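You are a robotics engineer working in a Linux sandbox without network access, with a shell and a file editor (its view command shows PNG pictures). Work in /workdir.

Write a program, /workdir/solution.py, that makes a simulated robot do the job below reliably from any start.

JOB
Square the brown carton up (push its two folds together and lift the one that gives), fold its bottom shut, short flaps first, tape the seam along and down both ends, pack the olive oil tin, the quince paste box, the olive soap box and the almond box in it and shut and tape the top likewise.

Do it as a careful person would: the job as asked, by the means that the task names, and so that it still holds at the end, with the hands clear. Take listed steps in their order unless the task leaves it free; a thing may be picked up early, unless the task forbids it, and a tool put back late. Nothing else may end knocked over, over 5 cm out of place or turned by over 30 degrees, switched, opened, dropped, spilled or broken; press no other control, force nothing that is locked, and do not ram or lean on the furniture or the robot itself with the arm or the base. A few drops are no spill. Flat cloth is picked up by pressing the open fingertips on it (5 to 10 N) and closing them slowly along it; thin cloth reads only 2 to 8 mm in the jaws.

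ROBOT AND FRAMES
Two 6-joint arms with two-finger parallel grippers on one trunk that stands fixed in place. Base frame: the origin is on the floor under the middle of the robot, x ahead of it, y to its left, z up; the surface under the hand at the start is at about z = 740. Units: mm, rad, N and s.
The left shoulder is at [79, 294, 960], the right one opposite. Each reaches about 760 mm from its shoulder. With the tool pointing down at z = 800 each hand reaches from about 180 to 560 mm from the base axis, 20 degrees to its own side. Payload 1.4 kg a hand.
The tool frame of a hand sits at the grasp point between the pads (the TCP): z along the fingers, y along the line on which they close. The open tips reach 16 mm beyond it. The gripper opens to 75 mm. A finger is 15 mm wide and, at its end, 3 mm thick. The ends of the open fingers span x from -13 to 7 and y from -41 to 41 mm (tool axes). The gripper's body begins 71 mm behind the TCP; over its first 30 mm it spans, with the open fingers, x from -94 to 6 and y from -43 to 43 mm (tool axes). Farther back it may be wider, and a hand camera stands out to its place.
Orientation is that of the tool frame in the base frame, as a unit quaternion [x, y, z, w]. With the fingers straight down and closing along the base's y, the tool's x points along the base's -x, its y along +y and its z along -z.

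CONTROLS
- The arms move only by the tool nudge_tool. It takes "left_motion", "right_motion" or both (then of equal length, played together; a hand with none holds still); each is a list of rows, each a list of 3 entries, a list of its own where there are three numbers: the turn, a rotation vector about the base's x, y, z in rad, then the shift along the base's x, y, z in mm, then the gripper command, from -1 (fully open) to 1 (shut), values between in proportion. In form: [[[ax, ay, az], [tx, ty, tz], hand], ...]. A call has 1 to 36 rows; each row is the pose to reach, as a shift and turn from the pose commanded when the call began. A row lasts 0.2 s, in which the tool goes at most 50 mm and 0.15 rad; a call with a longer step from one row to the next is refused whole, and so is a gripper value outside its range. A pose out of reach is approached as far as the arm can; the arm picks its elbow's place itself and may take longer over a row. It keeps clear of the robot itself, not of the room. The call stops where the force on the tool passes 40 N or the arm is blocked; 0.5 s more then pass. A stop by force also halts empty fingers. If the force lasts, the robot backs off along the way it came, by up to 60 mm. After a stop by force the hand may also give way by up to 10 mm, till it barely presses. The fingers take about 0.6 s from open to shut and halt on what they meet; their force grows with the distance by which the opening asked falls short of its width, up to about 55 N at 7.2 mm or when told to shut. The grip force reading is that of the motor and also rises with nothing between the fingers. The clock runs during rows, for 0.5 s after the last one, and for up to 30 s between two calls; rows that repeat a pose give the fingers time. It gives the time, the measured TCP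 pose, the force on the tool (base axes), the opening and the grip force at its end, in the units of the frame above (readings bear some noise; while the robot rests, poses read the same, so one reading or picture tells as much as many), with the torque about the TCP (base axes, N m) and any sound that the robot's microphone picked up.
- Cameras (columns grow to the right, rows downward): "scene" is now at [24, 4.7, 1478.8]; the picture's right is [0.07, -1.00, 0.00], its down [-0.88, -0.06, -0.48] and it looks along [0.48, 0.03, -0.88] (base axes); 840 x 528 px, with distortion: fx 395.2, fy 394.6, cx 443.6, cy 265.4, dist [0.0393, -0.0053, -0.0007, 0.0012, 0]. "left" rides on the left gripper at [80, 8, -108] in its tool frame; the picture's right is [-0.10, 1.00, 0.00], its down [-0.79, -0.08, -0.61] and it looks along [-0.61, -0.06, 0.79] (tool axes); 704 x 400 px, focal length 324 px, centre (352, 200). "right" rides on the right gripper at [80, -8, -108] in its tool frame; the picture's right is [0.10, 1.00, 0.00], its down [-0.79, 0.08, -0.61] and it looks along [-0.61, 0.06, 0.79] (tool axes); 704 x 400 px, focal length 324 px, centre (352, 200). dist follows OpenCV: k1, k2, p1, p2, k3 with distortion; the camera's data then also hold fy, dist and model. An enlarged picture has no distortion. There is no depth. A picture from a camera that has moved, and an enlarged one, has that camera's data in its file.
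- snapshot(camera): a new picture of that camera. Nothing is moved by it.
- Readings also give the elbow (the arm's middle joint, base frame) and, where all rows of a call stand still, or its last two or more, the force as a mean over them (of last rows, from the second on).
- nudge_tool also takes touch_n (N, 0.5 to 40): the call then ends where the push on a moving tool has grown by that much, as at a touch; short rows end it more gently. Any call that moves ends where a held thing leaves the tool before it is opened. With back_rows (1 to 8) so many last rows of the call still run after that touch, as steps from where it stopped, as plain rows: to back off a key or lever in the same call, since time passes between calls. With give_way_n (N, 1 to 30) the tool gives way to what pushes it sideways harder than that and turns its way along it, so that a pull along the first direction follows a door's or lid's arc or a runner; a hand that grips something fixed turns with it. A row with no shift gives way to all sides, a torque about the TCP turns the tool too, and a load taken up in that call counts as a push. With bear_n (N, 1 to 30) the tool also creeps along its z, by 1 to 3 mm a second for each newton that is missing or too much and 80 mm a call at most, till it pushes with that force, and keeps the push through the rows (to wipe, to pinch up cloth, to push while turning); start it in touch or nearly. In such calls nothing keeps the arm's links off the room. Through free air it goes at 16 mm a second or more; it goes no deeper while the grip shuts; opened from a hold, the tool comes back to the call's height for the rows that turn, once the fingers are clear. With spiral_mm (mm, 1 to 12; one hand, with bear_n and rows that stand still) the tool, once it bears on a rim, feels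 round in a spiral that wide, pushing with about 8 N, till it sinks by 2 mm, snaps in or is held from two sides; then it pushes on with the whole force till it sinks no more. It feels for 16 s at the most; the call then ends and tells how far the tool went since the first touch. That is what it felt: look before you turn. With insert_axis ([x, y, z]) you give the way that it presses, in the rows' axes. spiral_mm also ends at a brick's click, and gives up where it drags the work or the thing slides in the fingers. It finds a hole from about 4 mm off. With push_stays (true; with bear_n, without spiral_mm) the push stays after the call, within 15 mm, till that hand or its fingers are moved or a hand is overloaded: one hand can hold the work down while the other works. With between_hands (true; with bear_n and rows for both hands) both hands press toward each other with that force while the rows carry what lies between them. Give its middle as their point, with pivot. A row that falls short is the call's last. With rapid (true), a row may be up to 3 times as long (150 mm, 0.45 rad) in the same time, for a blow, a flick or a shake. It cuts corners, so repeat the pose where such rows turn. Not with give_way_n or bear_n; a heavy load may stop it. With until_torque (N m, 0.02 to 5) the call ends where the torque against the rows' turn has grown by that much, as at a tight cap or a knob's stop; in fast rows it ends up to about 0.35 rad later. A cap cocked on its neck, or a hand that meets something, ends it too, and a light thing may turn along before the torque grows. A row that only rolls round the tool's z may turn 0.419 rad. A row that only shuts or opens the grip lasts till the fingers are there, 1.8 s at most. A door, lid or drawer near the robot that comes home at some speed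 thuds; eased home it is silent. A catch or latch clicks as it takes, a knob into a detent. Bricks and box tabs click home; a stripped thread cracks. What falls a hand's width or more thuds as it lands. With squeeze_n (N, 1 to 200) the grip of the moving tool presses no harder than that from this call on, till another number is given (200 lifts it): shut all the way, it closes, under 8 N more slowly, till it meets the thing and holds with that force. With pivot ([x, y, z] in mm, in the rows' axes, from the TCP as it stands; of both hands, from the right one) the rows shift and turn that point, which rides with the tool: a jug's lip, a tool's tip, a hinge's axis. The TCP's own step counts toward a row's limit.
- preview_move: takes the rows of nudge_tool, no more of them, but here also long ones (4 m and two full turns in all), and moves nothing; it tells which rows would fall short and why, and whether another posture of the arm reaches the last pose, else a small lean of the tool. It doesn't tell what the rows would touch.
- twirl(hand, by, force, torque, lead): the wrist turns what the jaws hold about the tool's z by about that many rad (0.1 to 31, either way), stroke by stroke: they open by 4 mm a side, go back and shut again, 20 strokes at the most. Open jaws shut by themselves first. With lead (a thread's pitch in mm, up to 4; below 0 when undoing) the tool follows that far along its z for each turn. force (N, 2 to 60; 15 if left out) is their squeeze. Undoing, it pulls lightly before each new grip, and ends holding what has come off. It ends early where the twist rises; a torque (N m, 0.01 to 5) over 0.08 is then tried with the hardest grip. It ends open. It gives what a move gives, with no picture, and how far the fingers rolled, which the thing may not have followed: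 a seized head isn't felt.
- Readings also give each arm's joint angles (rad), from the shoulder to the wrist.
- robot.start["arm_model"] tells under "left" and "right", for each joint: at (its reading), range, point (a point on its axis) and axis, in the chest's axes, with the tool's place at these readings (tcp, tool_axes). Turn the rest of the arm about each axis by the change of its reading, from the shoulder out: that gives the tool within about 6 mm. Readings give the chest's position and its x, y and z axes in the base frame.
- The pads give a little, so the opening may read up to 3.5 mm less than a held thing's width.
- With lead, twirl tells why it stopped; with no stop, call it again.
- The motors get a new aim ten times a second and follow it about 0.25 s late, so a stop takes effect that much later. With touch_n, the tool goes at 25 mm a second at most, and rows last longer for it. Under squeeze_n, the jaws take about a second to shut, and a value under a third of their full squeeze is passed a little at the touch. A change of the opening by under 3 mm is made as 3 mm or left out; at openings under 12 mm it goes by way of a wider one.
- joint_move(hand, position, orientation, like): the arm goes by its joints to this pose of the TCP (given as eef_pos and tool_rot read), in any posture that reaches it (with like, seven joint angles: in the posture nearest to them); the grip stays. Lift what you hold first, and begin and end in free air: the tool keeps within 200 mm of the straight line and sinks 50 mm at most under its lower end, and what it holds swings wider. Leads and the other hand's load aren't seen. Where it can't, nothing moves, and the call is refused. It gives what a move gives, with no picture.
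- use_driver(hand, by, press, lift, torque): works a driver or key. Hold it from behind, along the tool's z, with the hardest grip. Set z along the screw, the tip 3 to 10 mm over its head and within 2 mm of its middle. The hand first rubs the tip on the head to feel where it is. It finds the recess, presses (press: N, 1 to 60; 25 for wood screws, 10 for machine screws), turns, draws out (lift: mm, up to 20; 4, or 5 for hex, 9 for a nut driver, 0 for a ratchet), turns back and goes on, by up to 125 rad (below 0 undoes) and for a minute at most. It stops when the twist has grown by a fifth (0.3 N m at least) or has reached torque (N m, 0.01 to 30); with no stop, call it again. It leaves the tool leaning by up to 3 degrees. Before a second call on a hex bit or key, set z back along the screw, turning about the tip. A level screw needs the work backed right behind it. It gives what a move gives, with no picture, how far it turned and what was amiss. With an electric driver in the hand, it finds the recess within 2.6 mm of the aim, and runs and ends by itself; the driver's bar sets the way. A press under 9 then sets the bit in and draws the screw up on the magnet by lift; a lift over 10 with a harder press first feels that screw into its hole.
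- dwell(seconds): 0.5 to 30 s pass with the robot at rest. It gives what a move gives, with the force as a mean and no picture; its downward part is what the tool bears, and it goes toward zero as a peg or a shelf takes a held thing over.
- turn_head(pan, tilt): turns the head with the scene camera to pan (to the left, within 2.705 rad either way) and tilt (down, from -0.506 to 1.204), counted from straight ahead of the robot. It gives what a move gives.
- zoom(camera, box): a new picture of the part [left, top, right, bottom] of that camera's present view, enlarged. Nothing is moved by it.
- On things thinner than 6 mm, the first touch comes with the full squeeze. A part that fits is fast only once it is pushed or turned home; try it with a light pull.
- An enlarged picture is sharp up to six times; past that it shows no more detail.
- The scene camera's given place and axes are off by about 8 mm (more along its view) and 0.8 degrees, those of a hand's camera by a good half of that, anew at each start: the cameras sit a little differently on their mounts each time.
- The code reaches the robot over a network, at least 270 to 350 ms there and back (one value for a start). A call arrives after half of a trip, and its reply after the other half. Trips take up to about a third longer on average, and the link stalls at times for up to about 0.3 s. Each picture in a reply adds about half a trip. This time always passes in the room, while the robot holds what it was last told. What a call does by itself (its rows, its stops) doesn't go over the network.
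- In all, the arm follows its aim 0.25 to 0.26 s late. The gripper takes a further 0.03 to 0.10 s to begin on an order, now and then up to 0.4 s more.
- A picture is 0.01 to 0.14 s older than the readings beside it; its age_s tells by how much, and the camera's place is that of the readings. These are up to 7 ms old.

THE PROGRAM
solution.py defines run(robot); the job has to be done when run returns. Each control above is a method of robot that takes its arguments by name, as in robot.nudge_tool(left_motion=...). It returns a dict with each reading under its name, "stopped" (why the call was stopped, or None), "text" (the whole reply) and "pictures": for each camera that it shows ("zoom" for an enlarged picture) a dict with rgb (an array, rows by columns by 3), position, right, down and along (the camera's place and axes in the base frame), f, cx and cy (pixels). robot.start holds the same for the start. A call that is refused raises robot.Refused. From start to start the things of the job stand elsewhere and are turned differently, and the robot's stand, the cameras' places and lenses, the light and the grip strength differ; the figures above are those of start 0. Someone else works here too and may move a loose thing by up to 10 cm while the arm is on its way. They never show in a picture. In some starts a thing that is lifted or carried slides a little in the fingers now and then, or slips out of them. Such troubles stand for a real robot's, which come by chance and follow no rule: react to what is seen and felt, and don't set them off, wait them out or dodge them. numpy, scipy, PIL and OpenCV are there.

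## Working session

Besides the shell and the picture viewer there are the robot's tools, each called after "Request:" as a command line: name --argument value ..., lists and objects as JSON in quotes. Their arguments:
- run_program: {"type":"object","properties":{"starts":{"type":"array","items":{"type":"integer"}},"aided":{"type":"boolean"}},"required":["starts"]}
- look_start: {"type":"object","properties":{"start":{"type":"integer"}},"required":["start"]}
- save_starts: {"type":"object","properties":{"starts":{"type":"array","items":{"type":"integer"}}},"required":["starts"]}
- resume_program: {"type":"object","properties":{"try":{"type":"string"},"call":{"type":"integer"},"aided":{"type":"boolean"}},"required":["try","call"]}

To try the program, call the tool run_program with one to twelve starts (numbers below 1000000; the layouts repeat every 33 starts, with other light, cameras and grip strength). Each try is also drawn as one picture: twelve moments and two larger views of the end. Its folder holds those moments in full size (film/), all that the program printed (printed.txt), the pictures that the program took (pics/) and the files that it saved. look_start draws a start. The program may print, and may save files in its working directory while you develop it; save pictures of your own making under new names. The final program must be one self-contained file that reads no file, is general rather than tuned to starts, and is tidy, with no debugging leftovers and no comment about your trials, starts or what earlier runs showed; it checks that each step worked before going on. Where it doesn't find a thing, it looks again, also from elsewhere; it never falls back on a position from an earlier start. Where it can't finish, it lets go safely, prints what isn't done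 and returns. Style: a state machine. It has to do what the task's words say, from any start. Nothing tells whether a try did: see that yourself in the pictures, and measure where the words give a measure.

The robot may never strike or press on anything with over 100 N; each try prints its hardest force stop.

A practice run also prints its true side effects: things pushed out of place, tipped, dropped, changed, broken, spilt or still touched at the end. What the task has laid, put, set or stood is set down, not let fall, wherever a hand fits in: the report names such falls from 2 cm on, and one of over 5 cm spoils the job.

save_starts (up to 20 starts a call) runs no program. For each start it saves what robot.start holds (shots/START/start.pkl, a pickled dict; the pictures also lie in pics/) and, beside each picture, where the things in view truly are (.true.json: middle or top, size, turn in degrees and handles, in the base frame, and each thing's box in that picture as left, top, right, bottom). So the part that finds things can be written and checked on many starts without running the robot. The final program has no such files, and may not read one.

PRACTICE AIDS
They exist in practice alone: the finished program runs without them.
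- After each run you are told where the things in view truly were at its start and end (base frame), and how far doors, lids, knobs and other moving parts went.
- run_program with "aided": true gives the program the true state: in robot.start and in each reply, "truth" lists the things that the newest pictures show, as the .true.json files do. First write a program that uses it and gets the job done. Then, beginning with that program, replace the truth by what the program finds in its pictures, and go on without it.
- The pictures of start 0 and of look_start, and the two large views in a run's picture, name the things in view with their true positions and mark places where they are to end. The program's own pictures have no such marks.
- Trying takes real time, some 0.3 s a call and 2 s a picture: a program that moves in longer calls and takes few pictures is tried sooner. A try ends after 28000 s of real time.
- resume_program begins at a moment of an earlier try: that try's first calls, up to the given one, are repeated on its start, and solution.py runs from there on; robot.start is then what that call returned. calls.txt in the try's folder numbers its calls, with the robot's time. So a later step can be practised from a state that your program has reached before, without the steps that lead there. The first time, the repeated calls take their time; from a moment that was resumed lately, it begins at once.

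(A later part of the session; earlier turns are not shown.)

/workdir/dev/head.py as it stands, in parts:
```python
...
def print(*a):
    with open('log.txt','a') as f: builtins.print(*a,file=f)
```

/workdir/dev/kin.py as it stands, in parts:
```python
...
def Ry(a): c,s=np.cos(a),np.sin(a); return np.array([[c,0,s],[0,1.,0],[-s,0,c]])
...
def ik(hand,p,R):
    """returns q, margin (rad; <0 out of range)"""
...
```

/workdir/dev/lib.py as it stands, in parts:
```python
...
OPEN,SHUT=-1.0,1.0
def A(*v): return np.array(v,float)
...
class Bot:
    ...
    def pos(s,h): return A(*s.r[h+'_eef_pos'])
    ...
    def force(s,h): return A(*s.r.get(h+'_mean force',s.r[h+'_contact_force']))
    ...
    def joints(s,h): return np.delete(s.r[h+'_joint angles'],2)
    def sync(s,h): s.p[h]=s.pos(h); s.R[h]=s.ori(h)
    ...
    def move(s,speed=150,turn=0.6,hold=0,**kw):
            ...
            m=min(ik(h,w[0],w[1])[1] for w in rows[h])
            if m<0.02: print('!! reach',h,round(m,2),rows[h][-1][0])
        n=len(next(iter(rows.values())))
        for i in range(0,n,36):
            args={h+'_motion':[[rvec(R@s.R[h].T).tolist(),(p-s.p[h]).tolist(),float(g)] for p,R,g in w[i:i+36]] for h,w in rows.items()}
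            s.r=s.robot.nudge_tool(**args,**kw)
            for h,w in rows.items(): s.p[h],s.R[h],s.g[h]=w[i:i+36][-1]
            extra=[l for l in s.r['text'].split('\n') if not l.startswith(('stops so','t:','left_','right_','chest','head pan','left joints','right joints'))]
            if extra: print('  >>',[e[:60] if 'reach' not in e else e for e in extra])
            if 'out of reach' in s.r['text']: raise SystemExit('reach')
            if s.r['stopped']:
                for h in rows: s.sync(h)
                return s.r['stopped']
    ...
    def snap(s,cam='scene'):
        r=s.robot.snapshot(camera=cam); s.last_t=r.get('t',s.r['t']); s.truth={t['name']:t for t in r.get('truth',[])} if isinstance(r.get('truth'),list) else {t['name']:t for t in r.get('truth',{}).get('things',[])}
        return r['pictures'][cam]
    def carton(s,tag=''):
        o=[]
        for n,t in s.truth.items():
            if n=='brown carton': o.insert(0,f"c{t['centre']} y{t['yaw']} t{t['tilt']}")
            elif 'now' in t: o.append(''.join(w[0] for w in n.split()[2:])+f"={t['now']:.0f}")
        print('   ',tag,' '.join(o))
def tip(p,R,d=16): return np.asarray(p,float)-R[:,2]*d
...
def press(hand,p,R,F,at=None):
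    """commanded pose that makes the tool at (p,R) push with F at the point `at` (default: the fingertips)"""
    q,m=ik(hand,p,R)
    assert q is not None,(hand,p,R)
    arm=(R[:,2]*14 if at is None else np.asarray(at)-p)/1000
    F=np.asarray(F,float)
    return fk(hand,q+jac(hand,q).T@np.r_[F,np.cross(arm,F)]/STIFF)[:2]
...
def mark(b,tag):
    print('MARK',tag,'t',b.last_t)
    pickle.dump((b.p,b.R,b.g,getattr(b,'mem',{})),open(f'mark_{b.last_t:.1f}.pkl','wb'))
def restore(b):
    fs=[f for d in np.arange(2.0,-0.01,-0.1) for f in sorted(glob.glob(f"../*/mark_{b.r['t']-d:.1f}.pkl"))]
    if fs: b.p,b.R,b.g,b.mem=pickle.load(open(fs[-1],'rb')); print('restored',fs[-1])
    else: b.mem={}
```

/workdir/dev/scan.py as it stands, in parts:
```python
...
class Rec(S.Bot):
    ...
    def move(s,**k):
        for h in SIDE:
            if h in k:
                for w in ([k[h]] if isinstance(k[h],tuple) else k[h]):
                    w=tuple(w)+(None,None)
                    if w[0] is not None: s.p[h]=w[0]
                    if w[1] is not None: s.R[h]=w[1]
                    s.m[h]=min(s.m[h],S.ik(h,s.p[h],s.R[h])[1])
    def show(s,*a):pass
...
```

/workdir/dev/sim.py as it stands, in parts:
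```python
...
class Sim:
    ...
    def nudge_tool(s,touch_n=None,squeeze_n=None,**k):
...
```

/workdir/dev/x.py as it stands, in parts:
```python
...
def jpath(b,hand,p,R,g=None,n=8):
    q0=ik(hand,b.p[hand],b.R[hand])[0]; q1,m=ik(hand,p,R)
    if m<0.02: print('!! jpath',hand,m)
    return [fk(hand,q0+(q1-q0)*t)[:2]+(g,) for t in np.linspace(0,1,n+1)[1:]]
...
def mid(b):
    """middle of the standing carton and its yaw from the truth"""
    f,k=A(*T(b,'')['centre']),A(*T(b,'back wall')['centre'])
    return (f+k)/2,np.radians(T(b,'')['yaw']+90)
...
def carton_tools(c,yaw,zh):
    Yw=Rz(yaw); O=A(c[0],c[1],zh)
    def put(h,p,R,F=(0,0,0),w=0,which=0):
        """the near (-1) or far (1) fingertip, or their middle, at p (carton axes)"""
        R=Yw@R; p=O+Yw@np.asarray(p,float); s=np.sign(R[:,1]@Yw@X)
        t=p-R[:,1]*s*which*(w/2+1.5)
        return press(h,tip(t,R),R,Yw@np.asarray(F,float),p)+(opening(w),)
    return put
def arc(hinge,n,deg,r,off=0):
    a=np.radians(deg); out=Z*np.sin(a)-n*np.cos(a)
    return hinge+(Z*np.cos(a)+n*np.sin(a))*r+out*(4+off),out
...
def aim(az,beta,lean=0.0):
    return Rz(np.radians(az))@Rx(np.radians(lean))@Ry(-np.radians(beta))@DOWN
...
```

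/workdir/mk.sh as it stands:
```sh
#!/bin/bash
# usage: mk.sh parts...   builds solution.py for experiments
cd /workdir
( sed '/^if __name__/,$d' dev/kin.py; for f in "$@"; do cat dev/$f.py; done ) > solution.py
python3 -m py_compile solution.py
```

Request:
resume_program --try "022_start24" --call 30 --aided true

```text
start 24: the program ran to its end; ended at 178 s after 40 calls; force stops 0; side effects: produce carton back is still touched; produce carton left bottom is still touched; produce carton back bottom is still touched; picture: runs/053_start24/film.png
truly, at the start (base frame, mm): brown carton middle [476.0, -173.0, 742.0], turned -91.0 degrees; olive oil tin middle [433.0, 90.0, 759.0], turned -55.0 degrees; brown carton inside top [431.0, -172.0, 818.0], turned -91.0 degrees; quince paste box middle [453.0, 250.0, 756.0], turned -12.0 degrees; olive soap box middle [578.0, 66.0, 755.0], turned 79.0 degrees; almond box middle [581.0, 227.0, 759.0], turned -165.0 degrees; brown carton left bottom flap middle [391.0, -136.0, 748.0], turned to 0.0 degrees (shut 90.0, open 0.0); brown carton front bottom flap middle [387.0, -171.0, 742.0], turned to 0.0 degrees (shut 90.0, open 0.0); brown carton left wall middle [476.0, -137.0, 748.0], turned to 2.0 degrees (shut 90.0, open 0.0); brown carton back bottom flap middle [385.0, -321.0, 751.0], turned to 0.0 degrees (shut 90.0, open 0.0); brown carton back wall middle [474.0, -322.0, 751.0], turned to 178.0 degrees (shut 90.0, open 0.0); brown carton left top flap middle [561.0, -138.0, 748.0], turned to 0.0 degrees (shut 90.0, open 0.0); brown carton front top flap middle [565.0, -174.0, 742.0], turned to 0.0 degrees (shut 90.0, open 0.0); brown carton back top flap middle [563.0, -323.0,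 751.0], turned to 0.0 degrees (shut 90.0, open 0.0); green tape gun middle [520.0, -512.0, 769.0], turned 15.0 degrees
truly, at the end (base frame, mm): brown carton middle [383.0, -59.0, 867.0], turned -65.0 degrees; olive oil tin middle [346.0, 324.0, 759.0], turned -56.0 degrees; brown carton inside top [453.0, -25.0, 912.0], turned -65.0 degrees; quince paste box middle [453.0, 250.0, 756.0], turned -12.0 degrees; olive soap box middle [601.0, 222.0, 755.0], turned 41.0 degrees; almond box middle [595.0, 291.0, 759.0], turned -165.0 degrees; brown carton left bottom flap middle [417.0, 48.0, 886.0], turned to 136.1 degrees (shut 90.0, open 0.0); brown carton front bottom flap middle [393.0, -54.0, 954.0], turned to 16.0 degrees (shut 90.0, open 0.0); brown carton left wall middle [406.0, 72.0, 866.0], turned to 87.4 degrees (shut 90.0, open 0.0); brown carton back wall middle [525.0, 1.0, 867.0], turned to 92.6 degrees (shut 90.0, open 0.0); brown carton back bottom flap middle [496.0, -12.0, 939.0], turned to 56.5 degrees (shut 90.0, open 0.0); brown carton left top flap middle [406.0, 72.0, 781.0], turned to -0.0 degrees (shut 90.0, open 0.0); brown carton back top flap middle [527.0, 2.0, 778.0], turned to -3.3 degrees (shut 90.0, open 0.0); brown carton front top flap middle [384.0, -59.0, 778.0], turned to 1.8 degrees (shut 90.0, open 0.0); brown carton right wall middle [502.0, -130.0, 868.0], turned to 87.4 degrees (shut 90.0, open 0.0); brown carton right top flap middle [502.0, -130.0, 783.0], turned to 0.1 degrees (shut 90.0, open 0.0)
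truly, parts that move: brown carton left bottom flap turns from 90 (shut) to 0 (open) degrees: 0 at the start, -1.8 to 161.1 on the way, 136.1 at the end; brown carton front bottom flap turns from 90 (shut) to 0 (open) degrees: 0 at the start, 0 to 32.8 on the way, 16 at the end; brown carton left wall turns from 90 (shut) to 0 (open) degrees: 2 at the start, 2 to 90.7 on the way, 87.4 at the end; brown carton back bottom flap turns from 90 (shut) to 0 (open) degrees: 0 at the start, -1.1 to 81.3 on the way, 56.5 at the end; brown carton back wall turns from 90 (shut) to 0 (open) degrees: 178 at the start, 89.3 to 178 on the way, 92.6 at the end; brown carton left top flap turns from 90 (shut) to 0 (open) degrees: 0 at the start, 0 to 0 on the way, -0 at the end; brown carton front top flap turns from 90 (shut) to 0 (open) degrees: 0 at the start, -4.1 to 2.8 on the way, 1.8 at the end; brown carton back top flap turns from 90 (shut) to 0 (open) degrees: 0 at the start, -3.3 to 2.5 on the way, -3.3 at the end
```

```bash
cd /workdir; ./lg; ./cm 10 5 300 50 580 290 1.0
```

```text
/workdir/runs/053_start24
restored ../022_start24/mark_72.2.pkl
     c[478.0, -68.0, 742.0] y-92.0 t0 rw=82 rtf=0 rbf=-0 lw=82 lbf=0 bw=98 ltf=0 btf=0 bbf=0
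at t83 l p[369.4  48.  813.7] e[-1.5  0.8  4.2] a[-0.4 -0.2 -0.5] F[-0.6  1.3  2. ] w44.6
at t83 r p[ 366.4 -175.1  817.1] e[3.3 0.6 7.6] a[ 0.3 -0.8 -0.2] F[-2.1 -0.1  1.8] w44.6
shut t87 l p[370.3  47.5 813.9] e[-0.6  0.3  4.4] a[-0.4 -0.2 -0.8] F[-1.2  0.3  0.9] w3.0
shut t87 r p[ 367.6 -172.4  817.5] e[4.5 3.3 8. ] a[ 0.8 -0.8  0.3] F[-0.9  0.4  0.8] w3.3
    shut c[483.0, -66.0, 742.0] y-93.0 t0 rbf=-1 lbf=-2 rw=88 lw=88 fbf=0 bbf=0 bw=92 rtf=0 ltf=0 ftf=0 btf=0
55 t92 l p[305.4   2.  974.1] e[ 1.3 -2.   5.5] a[-1.3 -1.5 -0.7] F[-3.2  3.   0.5] w3.0
55 t92 r p[ 350.8 -210.9  977.8] e[7.9 4.7 9.2] a[ 1.1 -2.7 -0.2] F[-2.7  1.1 -1.4] w3.3
    55 c[333.0, -101.0, 842.0] y-83.0 t54 rbf=-1 lbf=0 rw=91 lw=91 fbf=0 bbf=0 bw=89 rtf=0 ltf=0 ftf=3
regrip t97 l p[297.7  -0.6 962.9] e[ 1.9 -3.1 -0.1] a[-1.   0.  -0.4] F[ 0.5 -0.8 -0.1] w3.3
regrip t103 r p[ 338.6 -213.4  970.9] e[4.1 3.7 7.9] a[ 1.2 -0.5  0.4] F[1.4 1.  1.3] w3.3
    regripped c[333.0, -100.0, 842.0] y-83.0 t55 rbf=-3 lbf=2 lw=90 rw=90 fbf=0 bbf=0 bw=90 ltf=0 rtf=0 ftf=2 btf=0
90 t107 l p[435.6  25.8 973.7] e[-1.6 -1.6  5.4] a[-0.8 -0.6 -0.4] F[-4.4  1.7 -2.4] w3.3
90 t107 r p[ 479.3 -189.7  976.3] e[3.4 2.5 8. ] a[ 0.4 -1.5 -0.3] F[-3.6  0.  -1.8] w3.3
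    90 c[401.0, -88.0, 867.0] y-82.0 t89 rbf=-0 lbf=-0 lw=90 rw=90 fbf=0 bbf=0 bw=90 ltf=0 rtf=0 ftf=1
    free c[401.0, -87.0, 866.0] y-82.0 t90 lbf=-0 rbf=-0 lw=90 fbf=0 rw=90 bbf=0 ltf=0 rtf=0 bw=90 ftf=1
MARK stood t 112.2
    over c[400.0, -81.0, 866.0] y-82.0 t90 lbf=161 rbf=158 lw=88 rw=88 ltf=0 rtf=0 bw=92 bbf=0 fbf=0 ftf=1
over t124 l p[461.2  19.  892.9] e[  9.7 -33.3  18.9] a[-8.1 -2.8 -1.7] F[-1.4 -3.6  2.6] w0.0
over t124 r p[ 490.8 -168.2  898. ] e[ 5.4 30.6 18.7] a[ 6.8 -1.7  1.4] F[-4.5  3.9  1.5] w0.0
    free c[401.0, -81.0, 866.0] y-82.0 t90 lbf=94 rbf=93 lw=88 rw=88 fbf=0 bbf=0 bw=92 ltf=0 rtf=0 ftf=0
MARK shorts t 127.5
    pinch c[400.0, -70.0, 866.0] y-83.0 t90 rbf=103 rw=87 lbf=94 bbf=-1 fbf=0 lw=87 bw=93 rtf=0 ftf=1 ltf=0
pinch t138 l p[540.5  40.1 957.6] e[14.1 -4.9 50.3] a[-4.2 -8.5 -2.5] F[-0.2  1.2  7. ] w3.0
pinch t138 r p[ 470.  -149.3  923.2] e[ 7.5  4.  18. ] a[ 1.6 -1.2  0.4] F[0.9 0.4 2.6] w0.0
  >> ['stopped in row 23 (left hand): the arm was blocked; the comm']
    rolled c[404.0, -71.0, 866.0] y-84.0 t89 rbf=103 lbf=95 rw=88 lw=88 bbf=81 fbf=0 bw=92 rtf=0 ltf=0 ftf=1
rolled t144 l p[499.9  36.6 935.5] e[0. 0. 0.] a[0. 0. 0.] F[-1.9  2.4  2.5] w3.0
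  >> ['stopped in row 36 (left hand): the arm was blocked; the comm']
    near c[421.0, -72.0, 867.0] y-82.0 t90 lbf=97 fbf=32 lw=87 bbf=81 bw=93 ltf=0 rbf=92 btf=1 ftf=-4 rw=87
near t158 l p[514.   38.6 932.8] e[0. 0. 0.] a[0. 0. 0.] F[-0.1  7.  20.8] w3.0
near t158 r p[431.4 -19.4 979.3] e[0. 0. 0.] a[0. 0. 0.] F[-4.1 -2.1  4.7] w0.0
    out c[438.0, -58.0, 866.0] y-68.0 t90 lbf=94 lw=87 fbf=16 ftf=0 bbf=50 bw=93 rbf=92 ltf=0 rw=87 btf=0
    free c[449.0, -63.0, 866.0] y-63.0 t90 lbf=94 lw=87 fbf=16 bbf=50 bw=93 ltf=0 rbf=92 btf=0 ftf=0 rw=87
MARK shut t 169.7
    astride c[383.0, -59.0, 867.0] y-65.0 t90 lbf=136 fbf=16 lw=87 bw=93 bbf=56 ltf=-0 btf=-3 rbf=92 ftf=2 rw=87
astride t178 l p[459.1  51.2 881.5] e[ 32.5 -28.2  30.4] a[-9.4 -8.6 -0.6] F[1.7 0.1 7.8] w74.9
MARK astride t 177.7
```

View /workdir/m.png

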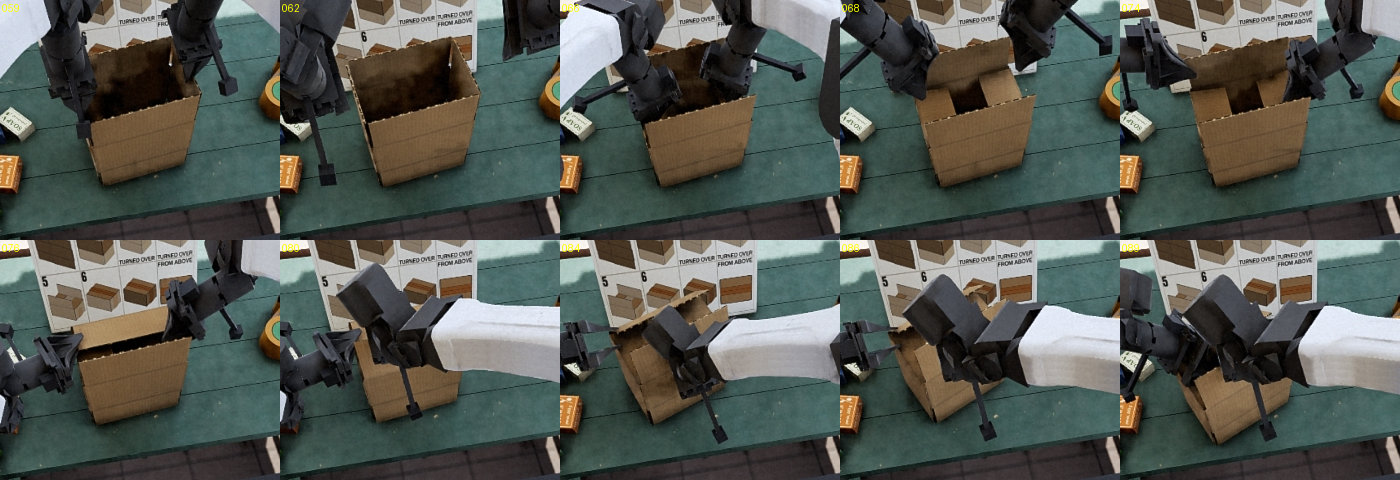

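```bash
cd /workdir; cat > dev/e5.py <<'P'
def run(robot):
    b=Bot(robot)
    for p,R,step,hold in ((A(350,400,745),aim(0,40),10,0),(A(350,400,745),aim(0,40),40,6),(A(400,-20,745),aim(-50,50),10,0),(A(400,-20,745),aim(-50,50),25,0)):
        b.move(left=[(b.p['left']+Z*40,)]+jpath(b,'left',tip(p+Z*90,R),R,SHUT)+[(tip(p,R),R)],hold=1)
        p0=b.pos('left')
        rows=[[[0,0,0],[0,0,-step*i],1] for i in range(1,int(200/step)+1)]
        r=robot.nudge_tool(left_motion=rows+rows[-1:]*hold); b.r=r
        print(step,r['stopped'],b.pos('left')-p0,b.force('left'),[l for l in r['text'].split('\n') if 'stopped' in l])
        b.sync('left'); b.move(left=(p0+Z*90,R))
    R=aim(-50,50); p=A(400,-20,745)
    b.move(left=(tip(p,R),R),hold=1)
    for d in (60,20,10,10,10,10,10):
        s=b.move(left=(b.p['left']-Z*d,),hold=8); b.show('d','left')
        if s: break
    b.move(left=(tip(p+Z*100,R),R))
P
./mk.sh head lib x g e5
```

```text
(no output)
```

Request:
run_program --starts '[24]'

```text
start 24: the program crashed; ended at 1 s after 1 calls; force stops 0; side effects: none; picture: runs/054_start24/film.png
truly, at the start (base frame, mm): brown carton middle [476.0, -173.0, 742.0], turned -91.0 degrees; olive oil tin middle [433.0, 90.0, 759.0], turned -55.0 degrees; brown carton inside top [431.0, -172.0, 818.0], turned -91.0 degrees; quince paste box middle [453.0, 250.0, 756.0], turned -12.0 degrees; olive soap box middle [578.0, 66.0, 755.0], turned 79.0 degrees; almond box middle [581.0, 227.0, 759.0], turned -165.0 degrees; brown carton left bottom flap middle [391.0, -136.0, 748.0], turned to 0.0 degrees (shut 90.0, open 0.0); brown carton front bottom flap middle [387.0, -171.0, 742.0], turned to 0.0 degrees (shut 90.0, open 0.0); brown carton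 left wall middle [476.0, -137.0, 748.0], turned to 2.0 degrees (shut 90.0, open 0.0); brown carton back bottom flap middle [385.0, -321.0, 751.0], turned to 0.0 degrees (shut 90.0, open 0.0); brown carton back wall middle [474.0, -322.0, 751.0], turned to 178.0 degrees (shut 90.0, open 0.0); brown carton left top flap middle [561.0, -138.0, 748.0], turned to 0.0 degrees (shut 90.0, open 0.0); brown carton front top flap middle [565.0, -174.0, 742.0], turned to 0.0 degrees (shut 90.0, open 0.0); brown carton back top flap middle [563.0, -323.0, 751.0], turned to 0.0 degrees (shut 90.0, open 0.0); green tape gun middle [520.0, -512.0, 769.0], turned 15.0 degrees
truly, at the end (base frame, mm): brown carton middle [476.0, -173.0, 742.0], turned -91.0 degrees; olive oil tin middle [433.0, 90.0, 759.0], turned -55.0 degrees; brown carton inside top [431.0, -172.0, 818.0], turned -91.0 degrees; quince paste box middle [453.0, 250.0, 756.0], turned -12.0 degrees; olive soap box middle [578.0, 66.0, 755.0], turned 79.0 degrees; almond box middle [581.0, 227.0, 759.0], turned -165.0 degrees; brown carton left bottom flap middle [391.0, -136.0, 748.0], turned to 0.0 degrees (shut 90.0, open 0.0); brown carton front bottom flap middle [387.0, -171.0, 742.0], turned to 0.0 degrees (shut 90.0, open 0.0); brown carton left wall middle [476.0, -137.0, 748.0], turned to 2.0 degrees (shut 90.0, open 0.0); brown carton back bottom flap middle [385.0, -321.0, 751.0], turned to 0.0 degrees (shut 90.0, open 0.0); brown carton back wall middle [474.0, -322.0, 751.0], turned to 178.0 degrees (shut 90.0, open 0.0); brown carton left top flap middle [561.0, -138.0, 748.0], turned to 0.0 degrees (shut 90.0, open 0.0); brown carton front top flap middle [565.0, -174.0, 742.0], turned to 0.0 degrees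 (shut 90.0, open 0.0); brown carton back top flap middle [563.0, -323.0, 751.0], turned to 0.0 degrees (shut 90.0, open 0.0); green tape gun middle [520.0, -512.0, 769.0], turned 15.0 degrees
truly, parts that move: brown carton left bottom flap turns from 90 (shut) to 0 (open) degrees: 0 at the start, 0 to 0 on the way, 0 at the end; brown carton front bottom flap turns from 90 (shut) to 0 (open) degrees: 0 at the start, 0 to 0 on the way, 0 at the end; brown carton left wall turns from 90 (shut) to 0 (open) degrees: 2 at the start, 2 to 2 on the way, 2 at the end; brown carton back bottom flap turns from 90 (shut) to 0 (open) degrees: 0 at the start, 0 to 0 on the way, 0 at the end; brown carton back wall turns from 90 (shut) to 0 (open) degrees: 178 at the start, 178 to 178 on the way, 178 at the end; brown carton left top flap turns from 90 (shut) to 0 (open) degrees: 0 at the start, 0 to 0 on the way, 0 at the end; brown carton front top flap turns from 90 (shut) to 0 (open) degrees: 0 at the start, 0 to 0 on the way, 0 at the end; brown carton back top flap turns from 90 (shut) to 0 (open) degrees: 0 at the start, 0 to 0 on the way, 0 at the end
reach
```

```bash
cd /workdir; cat runs/054*/log.txt
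```

```text
!! reach left -0.05 [339.7 400.  757.3]
  >> ['left hand out of reach, approached as far as the arm can: row 2 (row 2: joint 4 at its end (1 is at the shoulder); short by 12.0 mm and 0.0 rad)']
```

```bash
cd /workdir; sed -i 's/\[(b.p\[.left.\]+Z\*40,)\]+//; s/A(350,400,745)/A(430,400,745)/g; s/A(400,-20,745)/A(330,-20,745)/g' dev/e5.py; sed -i "s/if 'out of reach' in s.r\['text'\]: raise SystemExit('reach')/pass/" dev/lib.py; ./mk.sh head lib x g e5
```

```text
(no output)
```

Request:
run_program --starts '[24]' --aided true

```text
start 24: the program ran to its end; ended at 32 s after 15 calls; force stops 6, the hardest at 59 N; side effects: none; picture: runs/055_start24/film.png
truly, at the start (base frame, mm): brown carton middle [476.0, -173.0, 742.0], turned -91.0 degrees; olive oil tin middle [433.0, 90.0, 759.0], turned -55.0 degrees; brown carton inside top [431.0, -172.0, 818.0], turned -91.0 degrees; quince paste box middle [453.0, 250.0, 756.0], turned -12.0 degrees; olive soap box middle [578.0, 66.0, 755.0], turned 79.0 degrees; almond box middle [581.0, 227.0, 759.0], turned -165.0 degrees; brown carton left bottom flap middle [391.0, -136.0, 748.0], turned to 0.0 degrees (shut 90.0, open 0.0); brown carton front bottom flap middle [387.0, -171.0, 742.0], turned to 0.0 degrees (shut 90.0, open 0.0); brown carton left wall middle [476.0, -137.0, 748.0], turned to 2.0 degrees (shut 90.0, open 0.0); brown carton back bottom flap middle [385.0, -321.0, 751.0], turned to 0.0 degrees (shut 90.0, open 0.0); brown carton back wall middle [474.0, -322.0, 751.0], turned to 178.0 degrees (shut 90.0, open 0.0); brown carton left top flap middle [561.0, -138.0, 748.0], turned to 0.0 degrees (shut 90.0, open 0.0); brown carton front top flap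 middle [565.0, -174.0, 742.0], turned to 0.0 degrees (shut 90.0, open 0.0); brown carton back top flap middle [563.0, -323.0, 751.0], turned to 0.0 degrees (shut 90.0, open 0.0); green tape gun middle [520.0, -512.0, 769.0], turned 15.0 degrees
truly, at the end (base frame, mm): brown carton middle [476.0, -173.0, 742.0], turned -91.0 degrees; olive oil tin middle [433.0, 90.0, 759.0], turned -55.0 degrees; brown carton inside top [431.0, -172.0, 818.0], turned -91.0 degrees; quince paste box middle [453.0, 250.0, 756.0], turned -12.0 degrees; olive soap box middle [578.0, 66.0, 755.0], turned 79.0 degrees; almond box middle [581.0, 227.0, 759.0], turned -165.0 degrees; brown carton left bottom flap middle [391.0, -136.0, 748.0], turned to 0.0 degrees (shut 90.0, open 0.0); brown carton front bottom flap middle [387.0, -171.0, 742.0], turned to 0.0 degrees (shut 90.0, open 0.0); brown carton left wall middle [476.0, -137.0, 748.0], turned to 2.0 degrees (shut 90.0, open 0.0); brown carton back bottom flap middle [385.0, -321.0, 751.0], turned to 0.0 degrees (shut 90.0, open 0.0); brown carton back wall middle [474.0, -322.0, 751.0], turned to 178.0 degrees (shut 90.0, open 0.0); brown carton left top flap middle [561.0, -138.0, 748.0], turned to 0.0 degrees (shut 90.0, open 0.0); brown carton front top flap middle [565.0, -174.0, 742.0], turned to 0.0 degrees (shut 90.0, open 0.0); brown carton back top flap middle [563.0, -323.0, 751.0], turned to 0.0 degrees (shut 90.0, open 0.0); green tape gun middle [520.0, -512.0, 769.0], turned 15.0 degrees
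truly, parts that move: brown carton left bottom flap turns from 90 (shut) to 0 (open) degrees: 0 at the start, 0 to 0 on the way, 0 at the end; brown carton front bottom flap turns from 90 (shut) to 0 (open) degrees: 0 at the start, 0 to 0 on the way, 0 at the end; brown carton left wall turns from 90 (shut) to 0 (open) degrees: 2 at the start, 2 to 2 on the way, 2 at the end; brown carton back bottom flap turns from 90 (shut) to 0 (open) degrees: 0 at the start, 0 to 0 on the way, 0 at the end; brown carton back wall turns from 90 (shut) to 0 (open) degrees: 178 at the start, 178 to 178 on the way, 178 at the end; brown carton left top flap turns from 90 (shut) to 0 (open) degrees: 0 at the start, 0 to 0 on the way, 0 at the end; brown carton front top flap turns from 90 (shut) to 0 (open) degrees: 0 at the start, 0 to 0 on the way, 0 at the end; brown carton back top flap turns from 90 (shut) to 0 (open) degrees: 0 at the start, 0 to 0 on the way, 0 at the end
```

```bash
cd /workdir; cat runs/055*/log.txt
```

```text
10 stopped in row 4 (left hand): the force on the tool passed its limit at 48 N (the readings are from after the stop); the commanded pose is now the measured one [-2.7  0.  -1.2] [-2.5 -0.2  2.9] ['stopped in row 4 (left hand): the force on the tool passed its limit at 48 N (the readings are from after the stop); the commanded pose is now the measured one']
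40 stopped in row 2 (left hand): the force on the tool passed its limit at 59 N (the readings are from after the stop); the commanded pose is now the measured one [-0.3  0.5  0. ] [ 0.  -0.2  2.1] ['stopped in row 2 (left hand): the force on the tool passed its limit at 59 N (the readings are from after the stop); the commanded pose is now the measured one']
  >> ['stopped in row 20 (left hand): the force on the tool passed ']
10 stopped in row 4 (left hand): the force on the tool passed its limit at 59 N (the readings are from after the stop); the commanded pose is now the measured one [-1.3  1.2 -0.6] [-0.9  1.8  2.3] ['stopped in row 4 (left hand): the force on the tool passed its limit at 59 N (the readings are from after the stop); the commanded pose is now the measured one']
25 stopped in row 2 (left hand): the force on the tool passed its limit at 49 N (the readings are from after the stop); the commanded pose is now the measured one [-0.3  0.1  0.8] [-1.   1.6  0.9] ['stopped in row 2 (left hand): the force on the tool passed its limit at 49 N (the readings are from after the stop); the commanded pose is now the measured one']
  >> ['stopped in row 2 (left hand): the force on the tool passed i']
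d t30 l p[324.6 -13.4 764.9] e[0. 0. 0.] a[0. 0. 0.] F[-1.  -0.4  1.3] w0.0
```

```bash
cd /workdir; cat > dev/e5.py <<'P'
def run(robot):
    b=Bot(robot)
    for p,R in ((A(430,400,742),aim(0,40)),(A(520,-10,742),aim(-30,50)),(A(330,-10,742),aim(-90,50))):
        b.move(left=jpath(b,'left',tip(p+Z*90,R),R,SHUT)+[(tip(p,R),R)],hold=1)
        for F in (8,12,15,18,21,24,28):
            s=b.move(left=press('left',tip(p,R),R,-Z*F),hold=10); b.show(F,'left'); print(np.degrees(b.joints('left')-ik('left',b.p['left'],b.R['left'])[0]))
            if s: print(s); break
        b.move(left=[(tip(p,R),R),(tip(p+Z*100,R),R)])
P
./mk.sh head lib x g e5
```

```text
(no output)
```

Request:
run_program --starts '[24]' --aided true

```text
start 24: the program ran to its end; ended at 76 s after 25 calls; force stops 1, the hardest at 52 N; side effects: none; picture: runs/056_start24/film.png
truly, at the start (base frame, mm): brown carton middle [476.0, -173.0, 742.0], turned -91.0 degrees; olive oil tin middle [433.0, 90.0, 759.0], turned -55.0 degrees; brown carton inside top [431.0, -172.0, 818.0], turned -91.0 degrees; quince paste box middle [453.0, 250.0, 756.0], turned -12.0 degrees; olive soap box middle [578.0, 66.0, 755.0], turned 79.0 degrees; almond box middle [581.0, 227.0, 759.0], turned -165.0 degrees; brown carton left bottom flap middle [391.0, -136.0, 748.0], turned to 0.0 degrees (shut 90.0, open 0.0); brown carton front bottom flap middle [387.0, -171.0, 742.0], turned to 0.0 degrees (shut 90.0, open 0.0); brown carton left wall middle [476.0, -137.0, 748.0], turned to 2.0 degrees (shut 90.0, open 0.0); brown carton back bottom flap middle [385.0, -321.0, 751.0], turned to 0.0 degrees (shut 90.0, open 0.0); brown carton back wall middle [474.0, -322.0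, 751.0], turned to 178.0 degrees (shut 90.0, open 0.0); brown carton left top flap middle [561.0, -138.0, 748.0], turned to 0.0 degrees (shut 90.0, open 0.0); brown carton front top flap middle [565.0, -174.0, 742.0], turned to 0.0 degrees (shut 90.0, open 0.0); brown carton back top flap middle [563.0, -323.0, 751.0], turned to 0.0 degrees (shut 90.0, open 0.0); green tape gun middle [520.0, -512.0, 769.0], turned 15.0 degrees
truly, at the end (base frame, mm): brown carton middle [476.0, -173.0, 742.0], turned -91.0 degrees; olive oil tin middle [433.0, 90.0, 759.0], turned -55.0 degrees; brown carton inside top [431.0, -172.0, 818.0], turned -91.0 degrees; quince paste box middle [453.0, 250.0, 756.0], turned -12.0 degrees; olive soap box middle [578.0, 66.0, 755.0], turned 79.0 degrees; almond box middle [581.0, 227.0, 759.0], turned -165.0 degrees; brown carton left bottom flap middle [391.0, -136.0, 748.0], turned to 0.0 degrees (shut 90.0, open 0.0); brown carton front bottom flap middle [387.0, -171.0, 742.0], turned to 0.0 degrees (shut 90.0, open 0.0); brown carton left wall middle [476.0, -137.0, 748.0], turned to 2.0 degrees (shut 90.0, open 0.0); brown carton back bottom flap middle [385.0, -321.0, 751.0], turned to 0.0 degrees (shut 90.0, open 0.0); brown carton back wall middle [474.0, -322.0, 751.0], turned to 178.0 degrees (shut 90.0, open 0.0); brown carton left top flap middle [561.0, -138.0, 748.0], turned to 0.0 degrees (shut 90.0, open 0.0); brown carton front top flap middle [565.0, -174.0, 742.0], turned to 0.0 degrees (shut 90.0, open 0.0); brown carton back top flap middle [563.0, -323.0, 751.0], turned to 0.0 degrees (shut 90.0, open 0.0); green tape gun middle [520.0, -512.0, 769.0], turned 15.0 degrees
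truly, parts that move: brown carton left bottom flap turns from 90 (shut) to 0 (open) degrees: 0 at the start, 0 to 0 on the way, 0 at the end; brown carton front bottom flap turns from 90 (shut) to 0 (open) degrees: 0 at the start, 0 to 0 on the way, 0 at the end; brown carton left wall turns from 90 (shut) to 0 (open) degrees: 2 at the start, 2 to 2 on the way, 2 at the end; brown carton back bottom flap turns from 90 (shut) to 0 (open) degrees: 0 at the start, 0 to 0 on the way, 0 at the end; brown carton back wall turns from 90 (shut) to 0 (open) degrees: 178 at the start, 178 to 178 on the way, 178 at the end; brown carton left top flap turns from 90 (shut) to 0 (open) degrees: 0 at the start, 0 to 0 on the way, 0 at the end; brown carton front top flap turns from 90 (shut) to 0 (open) degrees: 0 at the start, 0 to 0 on the way, 0 at the end; brown carton back top flap turns from 90 (shut) to 0 (open) degrees: 0 at the start, 0 to 0 on the way, 0 at the end
```

```bash
cd /workdir; cat runs/056*/log.txt
```

```text
8 t7 l p[420.4 402.6 758.9] e[39.7 13.2 31.5] a[ 2.8 -9.2 -0.3] F[-2.4  0.1 12.1] w0.0
[-0.2 -3.1 -1.2 -5.3 -0.7 -0.2]
12 t10 l p[419.  402.6 757.8] e[58.8 18.9 41.5] a[  3.8 -13.4  -0.3] F[-1.8  0.4 15.4] w0.0
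[-0.2 -4.  -1.9 -8.1 -1.  -0. ]
15 t13 l p[418.1 402.1 756.9] e[73.6 22.8 47.8] a[  4.5 -16.2  -0.4] F[-2.3  0.5 18.3] w0.0
[-0.2 -4.6 -2.7 -9.4 -1.3  0.1]
18 t16 l p[416.8 402.2 755.9] e[88.3 27.3 53.2] a[  5.2 -19.3  -0.7] F[-2.   0.7 20.4] w0.0
[ -0.2  -5.4  -2.9 -11.7  -1.6  -0. ]
21 t19 l p[414.6 401.5 753.7] e[102.3  31.2  56.4] a[  5.8 -21.9  -0.7] F[-1.9  0.2 22.8] w0.0
[ -0.2  -5.9  -3.5 -13.2  -1.9  -0. ]
24 t22 l p[412.4 401.1 750.7] e[116.4  35.3  57.8] a[  6.5 -24.8  -0.7] F[-0.5  0.9 23.3] w0.0
[ -0.2  -6.2  -4.  -15.4  -2.3  -0. ]
  >> ["left hand out of reach, approached as far as the arm can: row 1 (row 1: the arm would meet the robot's body; short by 13.0 mm and 0.052 rad)", 'stopped in row 2 (left hand): the arm was blocked (hand on s']
28 t24 l p[424.7 404.1 760.4] e[0. 0. 0.] a[0. 0. 0.] F[-0.9  0.   4.3] w0.0
[ 0.1 -0.   0.1 -0.1  0.1 -0. ]
stopped in row 2 (left hand): the arm was blocked (hand on something outside); the commanded pose is now the measured one
8 t34 l p[500.9 -11.4 760.4] e[ 35.3 -37.2  62. ] a[-6.7 -8.   0.2] F[-7.4  5.4 18.8] w0.0
[ 1.  -4.6 -3.2 -2.5  0.2  1.5]
12 t37 l p[499.4 -11.4 758.6] e[ 58.  -53.6  82.9] a[-10.  -12.5   0.3] F[-7.   5.1 23.5] w0.0
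[ 1.  -6.  -4.5 -5.3  0.2  1.6]
15 t40 l p[498.1 -10.8 756.4] e[ 75.6 -65.9  95.8] a[-12.2 -15.8   0.4] F[-6.8  5.3 26.6] w0.0
[ 1.  -7.  -5.7 -7.3  0.2  1.6]
18 t43 l p[494.2  -8.7 749.5] e[ 91.2 -77.  102.2] a[-14.2 -18.7   0.4] F[-6.9  5.1 28.5] w0.0
[ 1.1 -7.5 -6.2 -9.7  0.2  1.6]
  >> ['stopped in row 3 (left hand): the arm was blocked (hand on s']
21 t45 l p[503.5 -11.7 763.9] e[0. 0. 0.] a[0. 0. 0.] F[-6.9  4.6 31.7] w0.0
[ 0.  -0.  -0.   0.  -0.1 -0. ]
stopped in row 3 (left hand): the arm was blocked (hand on something outside); the commanded pose is now the measured one
  >> ['stopped in row 20 (left hand): the force on the tool passed ']
8 t54 l p[324.1   5.9 757.5] e[ 16.5 -23.7  34.6] a[-6.5 -3.4 -1.5] F[-1.9  5.7 16.9] w0.0
[-0.  -3.8 -1.2 -1.7 -3.7  0.2]
12 t58 l p[323.3   6.  756.7] e[ 27.9 -38.1  46.6] a[-10.5  -5.4  -2.2] F[-1.6  4.9 19.8] w0.0
[-0.1 -4.7 -1.8 -4.2 -5.8  0.4]
15 t60 l p[322.6   6.3 756.1] e[ 36.8 -49.   54.8] a[-13.3  -6.8  -2.6] F[-2.1  5.9 24. ] w0.0
[-0.2 -5.5 -2.4 -5.8 -7.2  0.5]
18 t64 l p[320.9   6.9 754.7] e[ 44.9 -59.9  61.3] a[-16.   -8.2  -2.8] F[-2.3  5.5 26.1] w0.0
[-0.2 -6.  -2.7 -7.8 -8.5  0.8]
21 t66 l p[316.8   9.5 750.2] e[ 51.  -69.   63.9] a[-18.5  -9.2  -3. ] F[-1.5  4.2 27.4] w0.0
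[-0.2 -6.3 -2.9 -9.5 -9.9  0.9]
24 t70 l p[316.    9.6 749.7] e[ 60.5 -80.8  69.7] a[-21.1 -10.6  -3.2] F[-0.7  3.9 29.2] w0.0
[ -0.1  -7.1  -3.6 -11.  -11.1   0.9]
28 t73 l p[315.1   9.7 748.7] e[ 73.6 -96.8  75.7] a[-24.8 -12.7  -3.3] F[-0.1  2.4 31.8] w0.0
[ -0.1  -8.1  -4.3 -13.  -12.8   0.9]
```

```bash
cd /workdir; sed -n '45,62p' runs/053_start24/calls.txt | tr '\n' ';'; sed -i "s/print('  >>',\[e\[:60\] if 'reach' not in e else e for e in extra\])/print('  >>',[e[:100] if 'reach' not in e else e for e in extra])/" dev/lib.py
cat > dev/e2.py <<'P'
def run(robot):
    b=Bot(robot); restore(b); b.snap()
    c,yaw=mid(b); zh=916.5; B=76
    put=carton_tools(c,yaw,zh); I=np.interp
    def pinch(deg,w,F=0,Fx=0,back=0):
        p,out=arc(A(77,85+back,0),-X,deg,34,-4); return put('left',p,Ry(-np.radians(deg))@aim(-90,B),-Z*F-X*Fx-Y*F*0.08,w)
    def prod(x,y,z,F=0): return put('right',A(x,y,z),aim(80,55),-Z*F)
    b.move(left=jpath(b,'left',*pinch(0,50,back=65)),right=jpath(b,'right',*prod(-20,-62,45)),hold=1)
    b.move(left=pinch(0,50),right=prod(-20,-62,20),speed=80,hold=1)
    b.move(left=pinch(0,0),hold=4,squeeze_n=40)
    b.move(left=pinch(0,0,7),right=prod(-20,-62,-12,2),speed=80,hold=1); b.snap(); b.carton('pinch'); b.show('pinch')
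    b.move(left=[pinch(d,0,7) for d in np.linspace(0,84,8)[1:]],speed=80,turn=0.5,hold=1); b.snap(); b.carton('rolled'); b.show('rolled','left'); mark(b,'rolled')
    for F in (9,11,13,15,17,20):
        s=b.move(left=pinch(84,0,F),hold=5); b.show(F,'left'); print(np.degrees(b.joints('left')-ik('left',b.p['left'],b.R['left'])[0]),np.degrees(b.joints('left')))
    b.snap(); b.carton()
P
./mk.sh head lib x g e2
```

```text
45 112.2 s nudge_tool;46 112.5 s snapshot;47 116.8 s nudge_tool;48 124.1 s nudge_tool;49 124.3 s snapshot;50 127.5 s nudge_tool;51 127.8 s snapshot;52 130.6 s nudge_tool;53 132.6 s nudge_tool;54 135.8 s nudge_tool;55 137.6 s nudge_tool;56 137.9 s snapshot;57 143.9 s nudge_tool;58 144.2 s snapshot;59 150.0 s nudge_tool;60 158.5 s nudge_tool;61 158.8 s snapshot;62 161.8 s nudge_tool;
```

Request:
resume_program --try "053_start24" --call 51 --aided true

```text
start 24: the program ran to its end; ended at 161 s after 15 calls; force stops 0; side effects: produce carton right bottom is still touched; produce carton left bottom is still touched; picture: runs/057_start24/film.png
truly, at the start (base frame, mm): brown carton middle [476.0, -173.0, 742.0], turned -91.0 degrees; olive oil tin middle [433.0, 90.0, 759.0], turned -55.0 degrees; brown carton inside top [431.0, -172.0, 818.0], turned -91.0 degrees; quince paste box middle [453.0, 250.0, 756.0], turned -12.0 degrees; olive soap box middle [578.0, 66.0, 755.0], turned 79.0 degrees; almond box middle [581.0, 227.0, 759.0], turned -165.0 degrees; brown carton left bottom flap middle [391.0, -136.0, 748.0], turned to 0.0 degrees (shut 90.0, open 0.0); brown carton front bottom flap middle [387.0, -171.0, 742.0], turned to 0.0 degrees (shut 90.0, open 0.0); brown carton left wall middle [476.0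, -137.0, 748.0], turned to 2.0 degrees (shut 90.0, open 0.0); brown carton back bottom flap middle [385.0, -321.0, 751.0], turned to 0.0 degrees (shut 90.0, open 0.0); brown carton back wall middle [474.0, -322.0, 751.0], turned to 178.0 degrees (shut 90.0, open 0.0); brown carton left top flap middle [561.0, -138.0, 748.0], turned to 0.0 degrees (shut 90.0, open 0.0); brown carton front top flap middle [565.0, -174.0, 742.0], turned to 0.0 degrees (shut 90.0, open 0.0); brown carton back top flap middle [563.0, -323.0, 751.0], turned to 0.0 degrees (shut 90.0, open 0.0); green tape gun middle [520.0, -512.0, 769.0], turned 15.0 degrees
truly, at the end (base frame, mm): brown carton middle [412.0, -74.0, 866.0], turned -93.0 degrees; olive oil tin middle [346.0, 324.0, 759.0], turned -56.0 degrees; brown carton inside top [489.0, -78.0, 911.0], turned -93.0 degrees; quince paste box middle [453.0, 250.0, 756.0], turned -12.0 degrees; olive soap box middle [601.0, 222.0, 755.0], turned 41.0 degrees; almond box middle [595.0, 291.0, 759.0], turned -165.0 degrees; brown carton left bottom flap middle [493.0, -4.0, 910.0], turned to 95.0 degrees (shut 90.0, open 0.0); brown carton right bottom flap middle [485.0, -152.0, 905.0], turned to 101.6 degrees (shut 90.0, open 0.0); brown carton left wall middle [495.0, 34.0, 866.0], turned to 89.8 degrees (shut 90.0, open 0.0); brown carton right wall middle [483.0, -189.0, 866.0], turned to 89.8 degrees (shut 90.0, open 0.0); brown carton front bottom flap middle [411.0, -74.0, 955.0], turned to -1.4 degrees (shut 90.0, open 0.0); brown carton back bottom flap middle [566.0, -82.0, 955.0], turned to 0.2 degrees (shut 90.0, open 0.0); brown carton back wall middle [566.0, -82.0, 866.0], turned to 90.2 degrees (shut 90.0, open 0.0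); brown carton left top flap middle [495.0, 34.0, 781.0], turned to -0.3 degrees (shut 90.0, open 0.0); brown carton right top flap middle [483.0, -189.0, 781.0], turned to 0.1 degrees (shut 90.0, open 0.0); brown carton front top flap middle [412.0, -74.0, 778.0], turned to -0.2 degrees (shut 90.0, open 0.0)
truly, parts that move: brown carton left bottom flap turns from 90 (shut) to 0 (open) degrees: 0 at the start, -1.8 to 160.9 on the way, 95 at the end; brown carton front bottom flap turns from 90 (shut) to 0 (open) degrees: 0 at the start, -1.4 to 0.1 on the way, -1.4 at the end; brown carton left wall turns from 90 (shut) to 0 (open) degrees: 2 at the start, 2 to 91.3 on the way, 89.8 at the end; brown carton back bottom flap turns from 90 (shut) to 0 (open) degrees: 0 at the start, 0 to 0.4 on the way, 0.2 at the end; brown carton back wall turns from 90 (shut) to 0 (open) degrees: 178 at the start, 88.7 to 178 on the way, 90.2 at the end; brown carton left top flap turns from 90 (shut) to 0 (open) degrees: 0 at the start, -0.3 to 0 on the way, -0.3 at the end; brown carton front top flap turns from 90 (shut) to 0 (open) degrees: 0 at the start, -0.9 to 2.2 on the way, -0.2 at the end; brown carton back top flap turns from 90 (shut) to 0 (open) degrees: 0 at the start, 0 to 0 on the way, 0 at the end
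```

```bash
cd /workdir; ./lg
```

```text
/workdir/runs/057_start24
restored ../052_start24/mark_127.9.pkl
    pinch c[394.0, -74.0, 866.0] y-85.0 t90 rbf=106 lbf=96 lw=88 rw=88 fbf=-0 bbf=0 bw=92 ltf=0 rtf=0 ftf=1
pinch t138 l p[497.7  40.9 927.5] e[-27.7  -4.6  20.1] a[-1.8 -3.9 -2.6] F[-2.2  0.2  3.7] w0.0
pinch t138 r p[ 429.7 -154.1  920.9] e[-31.8  -1.3  15.7] a[ 1.7 -0.7 -2.1] F[ 2.4 -0.9  2.3] w0.0
    rolled c[394.0, -75.0, 866.0] y-85.0 t90 lbf=101 rbf=106 lw=87 rw=87 fbf=-0 bbf=0 bw=93 ltf=0 rtf=0 ftf=0
rolled t143 l p[473.8  35.2 926.3] e[-10.2  -2.4  71.2] a[ -2.4 -15.3   0.4] F[0.8 4.3 9.2] w0.0
MARK rolled t 143.2
9 t146 l p[473.6  35.1 924.4] e[-3.3 -4.7 87.2] a[ -3.8 -19.4   0.3] F[-0.5  3.8 10.5] w0.0
[  1.5  -7.3   5.  -13.8   2.5  -4.7] [ 22.6  35.5 137.9 -80.2  45.2 -88.2]
11 t148 l p[473.3  34.9 923.8] e[  4.4  -7.4 104.1] a[ -5.  -23.2   0.3] F[-0.9  3.6 12.5] w0.0
[  1.4  -7.9   4.7 -16.5   2.4  -5. ] [ 22.6  35.6 138.  -80.3  45.1 -88. ]
  >> ['stopped in row 6 (left hand): the arm was blocked (hand on something outside); the commanded pose is']
13 t150 l p[475.8  36.5 940.5] e[0. 0. 0.] a[0. 0. 0.] F[-1.9  4.8 14.9] w0.0
[ 0.  -0.  -0.  -0.  -0.   0.1] [ 22.4  35.5 137.8 -84.1  45.5 -89.1]
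  >> ['stopped in row 11 (left hand): the arm was blocked (hand on something outside); the commanded pose i']
15 t154 l p[504.7  31.9 932.6] e[0. 0. 0.] a[0. 0. 0.] F[-3.4  4.  17.8] w0.0
[-0.  -0.1  0.   0.1  0.1 -0. ] [ 20.3  39.6 129.4 -79.3  40.9 -86.8]
  >> ['stopped in row 11 (left hand): the arm was blocked (hand on something outside); the commanded pose i']
17 t157 l p[510.7  31.3 934.2] e[0. 0. 0.] a[0. 0. 0.] F[-1.8  2.6 19.3] w0.0
[ 0.   0.1 -0.1 -0.1 -0.2  0. ] [ 20.6  39.7 128.4 -78.4  42.4 -86.4]
  >> ['stopped in row 12 (left hand): the arm was blocked (hand on something outside); the commanded pose i']
20 t161 l p[513.7  30.6 935.3] e[0. 0. 0.] a[0. 0. 0.] F[-1.7  2.8 22. ] w0.0
[ 0.   0.   0.  -0.2 -0.1 -0.1] [ 20.7  39.9 127.8 -78.4  42.8 -86.1]
     c[412.0, -74.0, 866.0] y-93.0 t90 lbf=95 rbf=102 lw=90 rw=90 fbf=-1 bbf=0 bw=90 ltf=-0 rtf=0 ftf=-0
```

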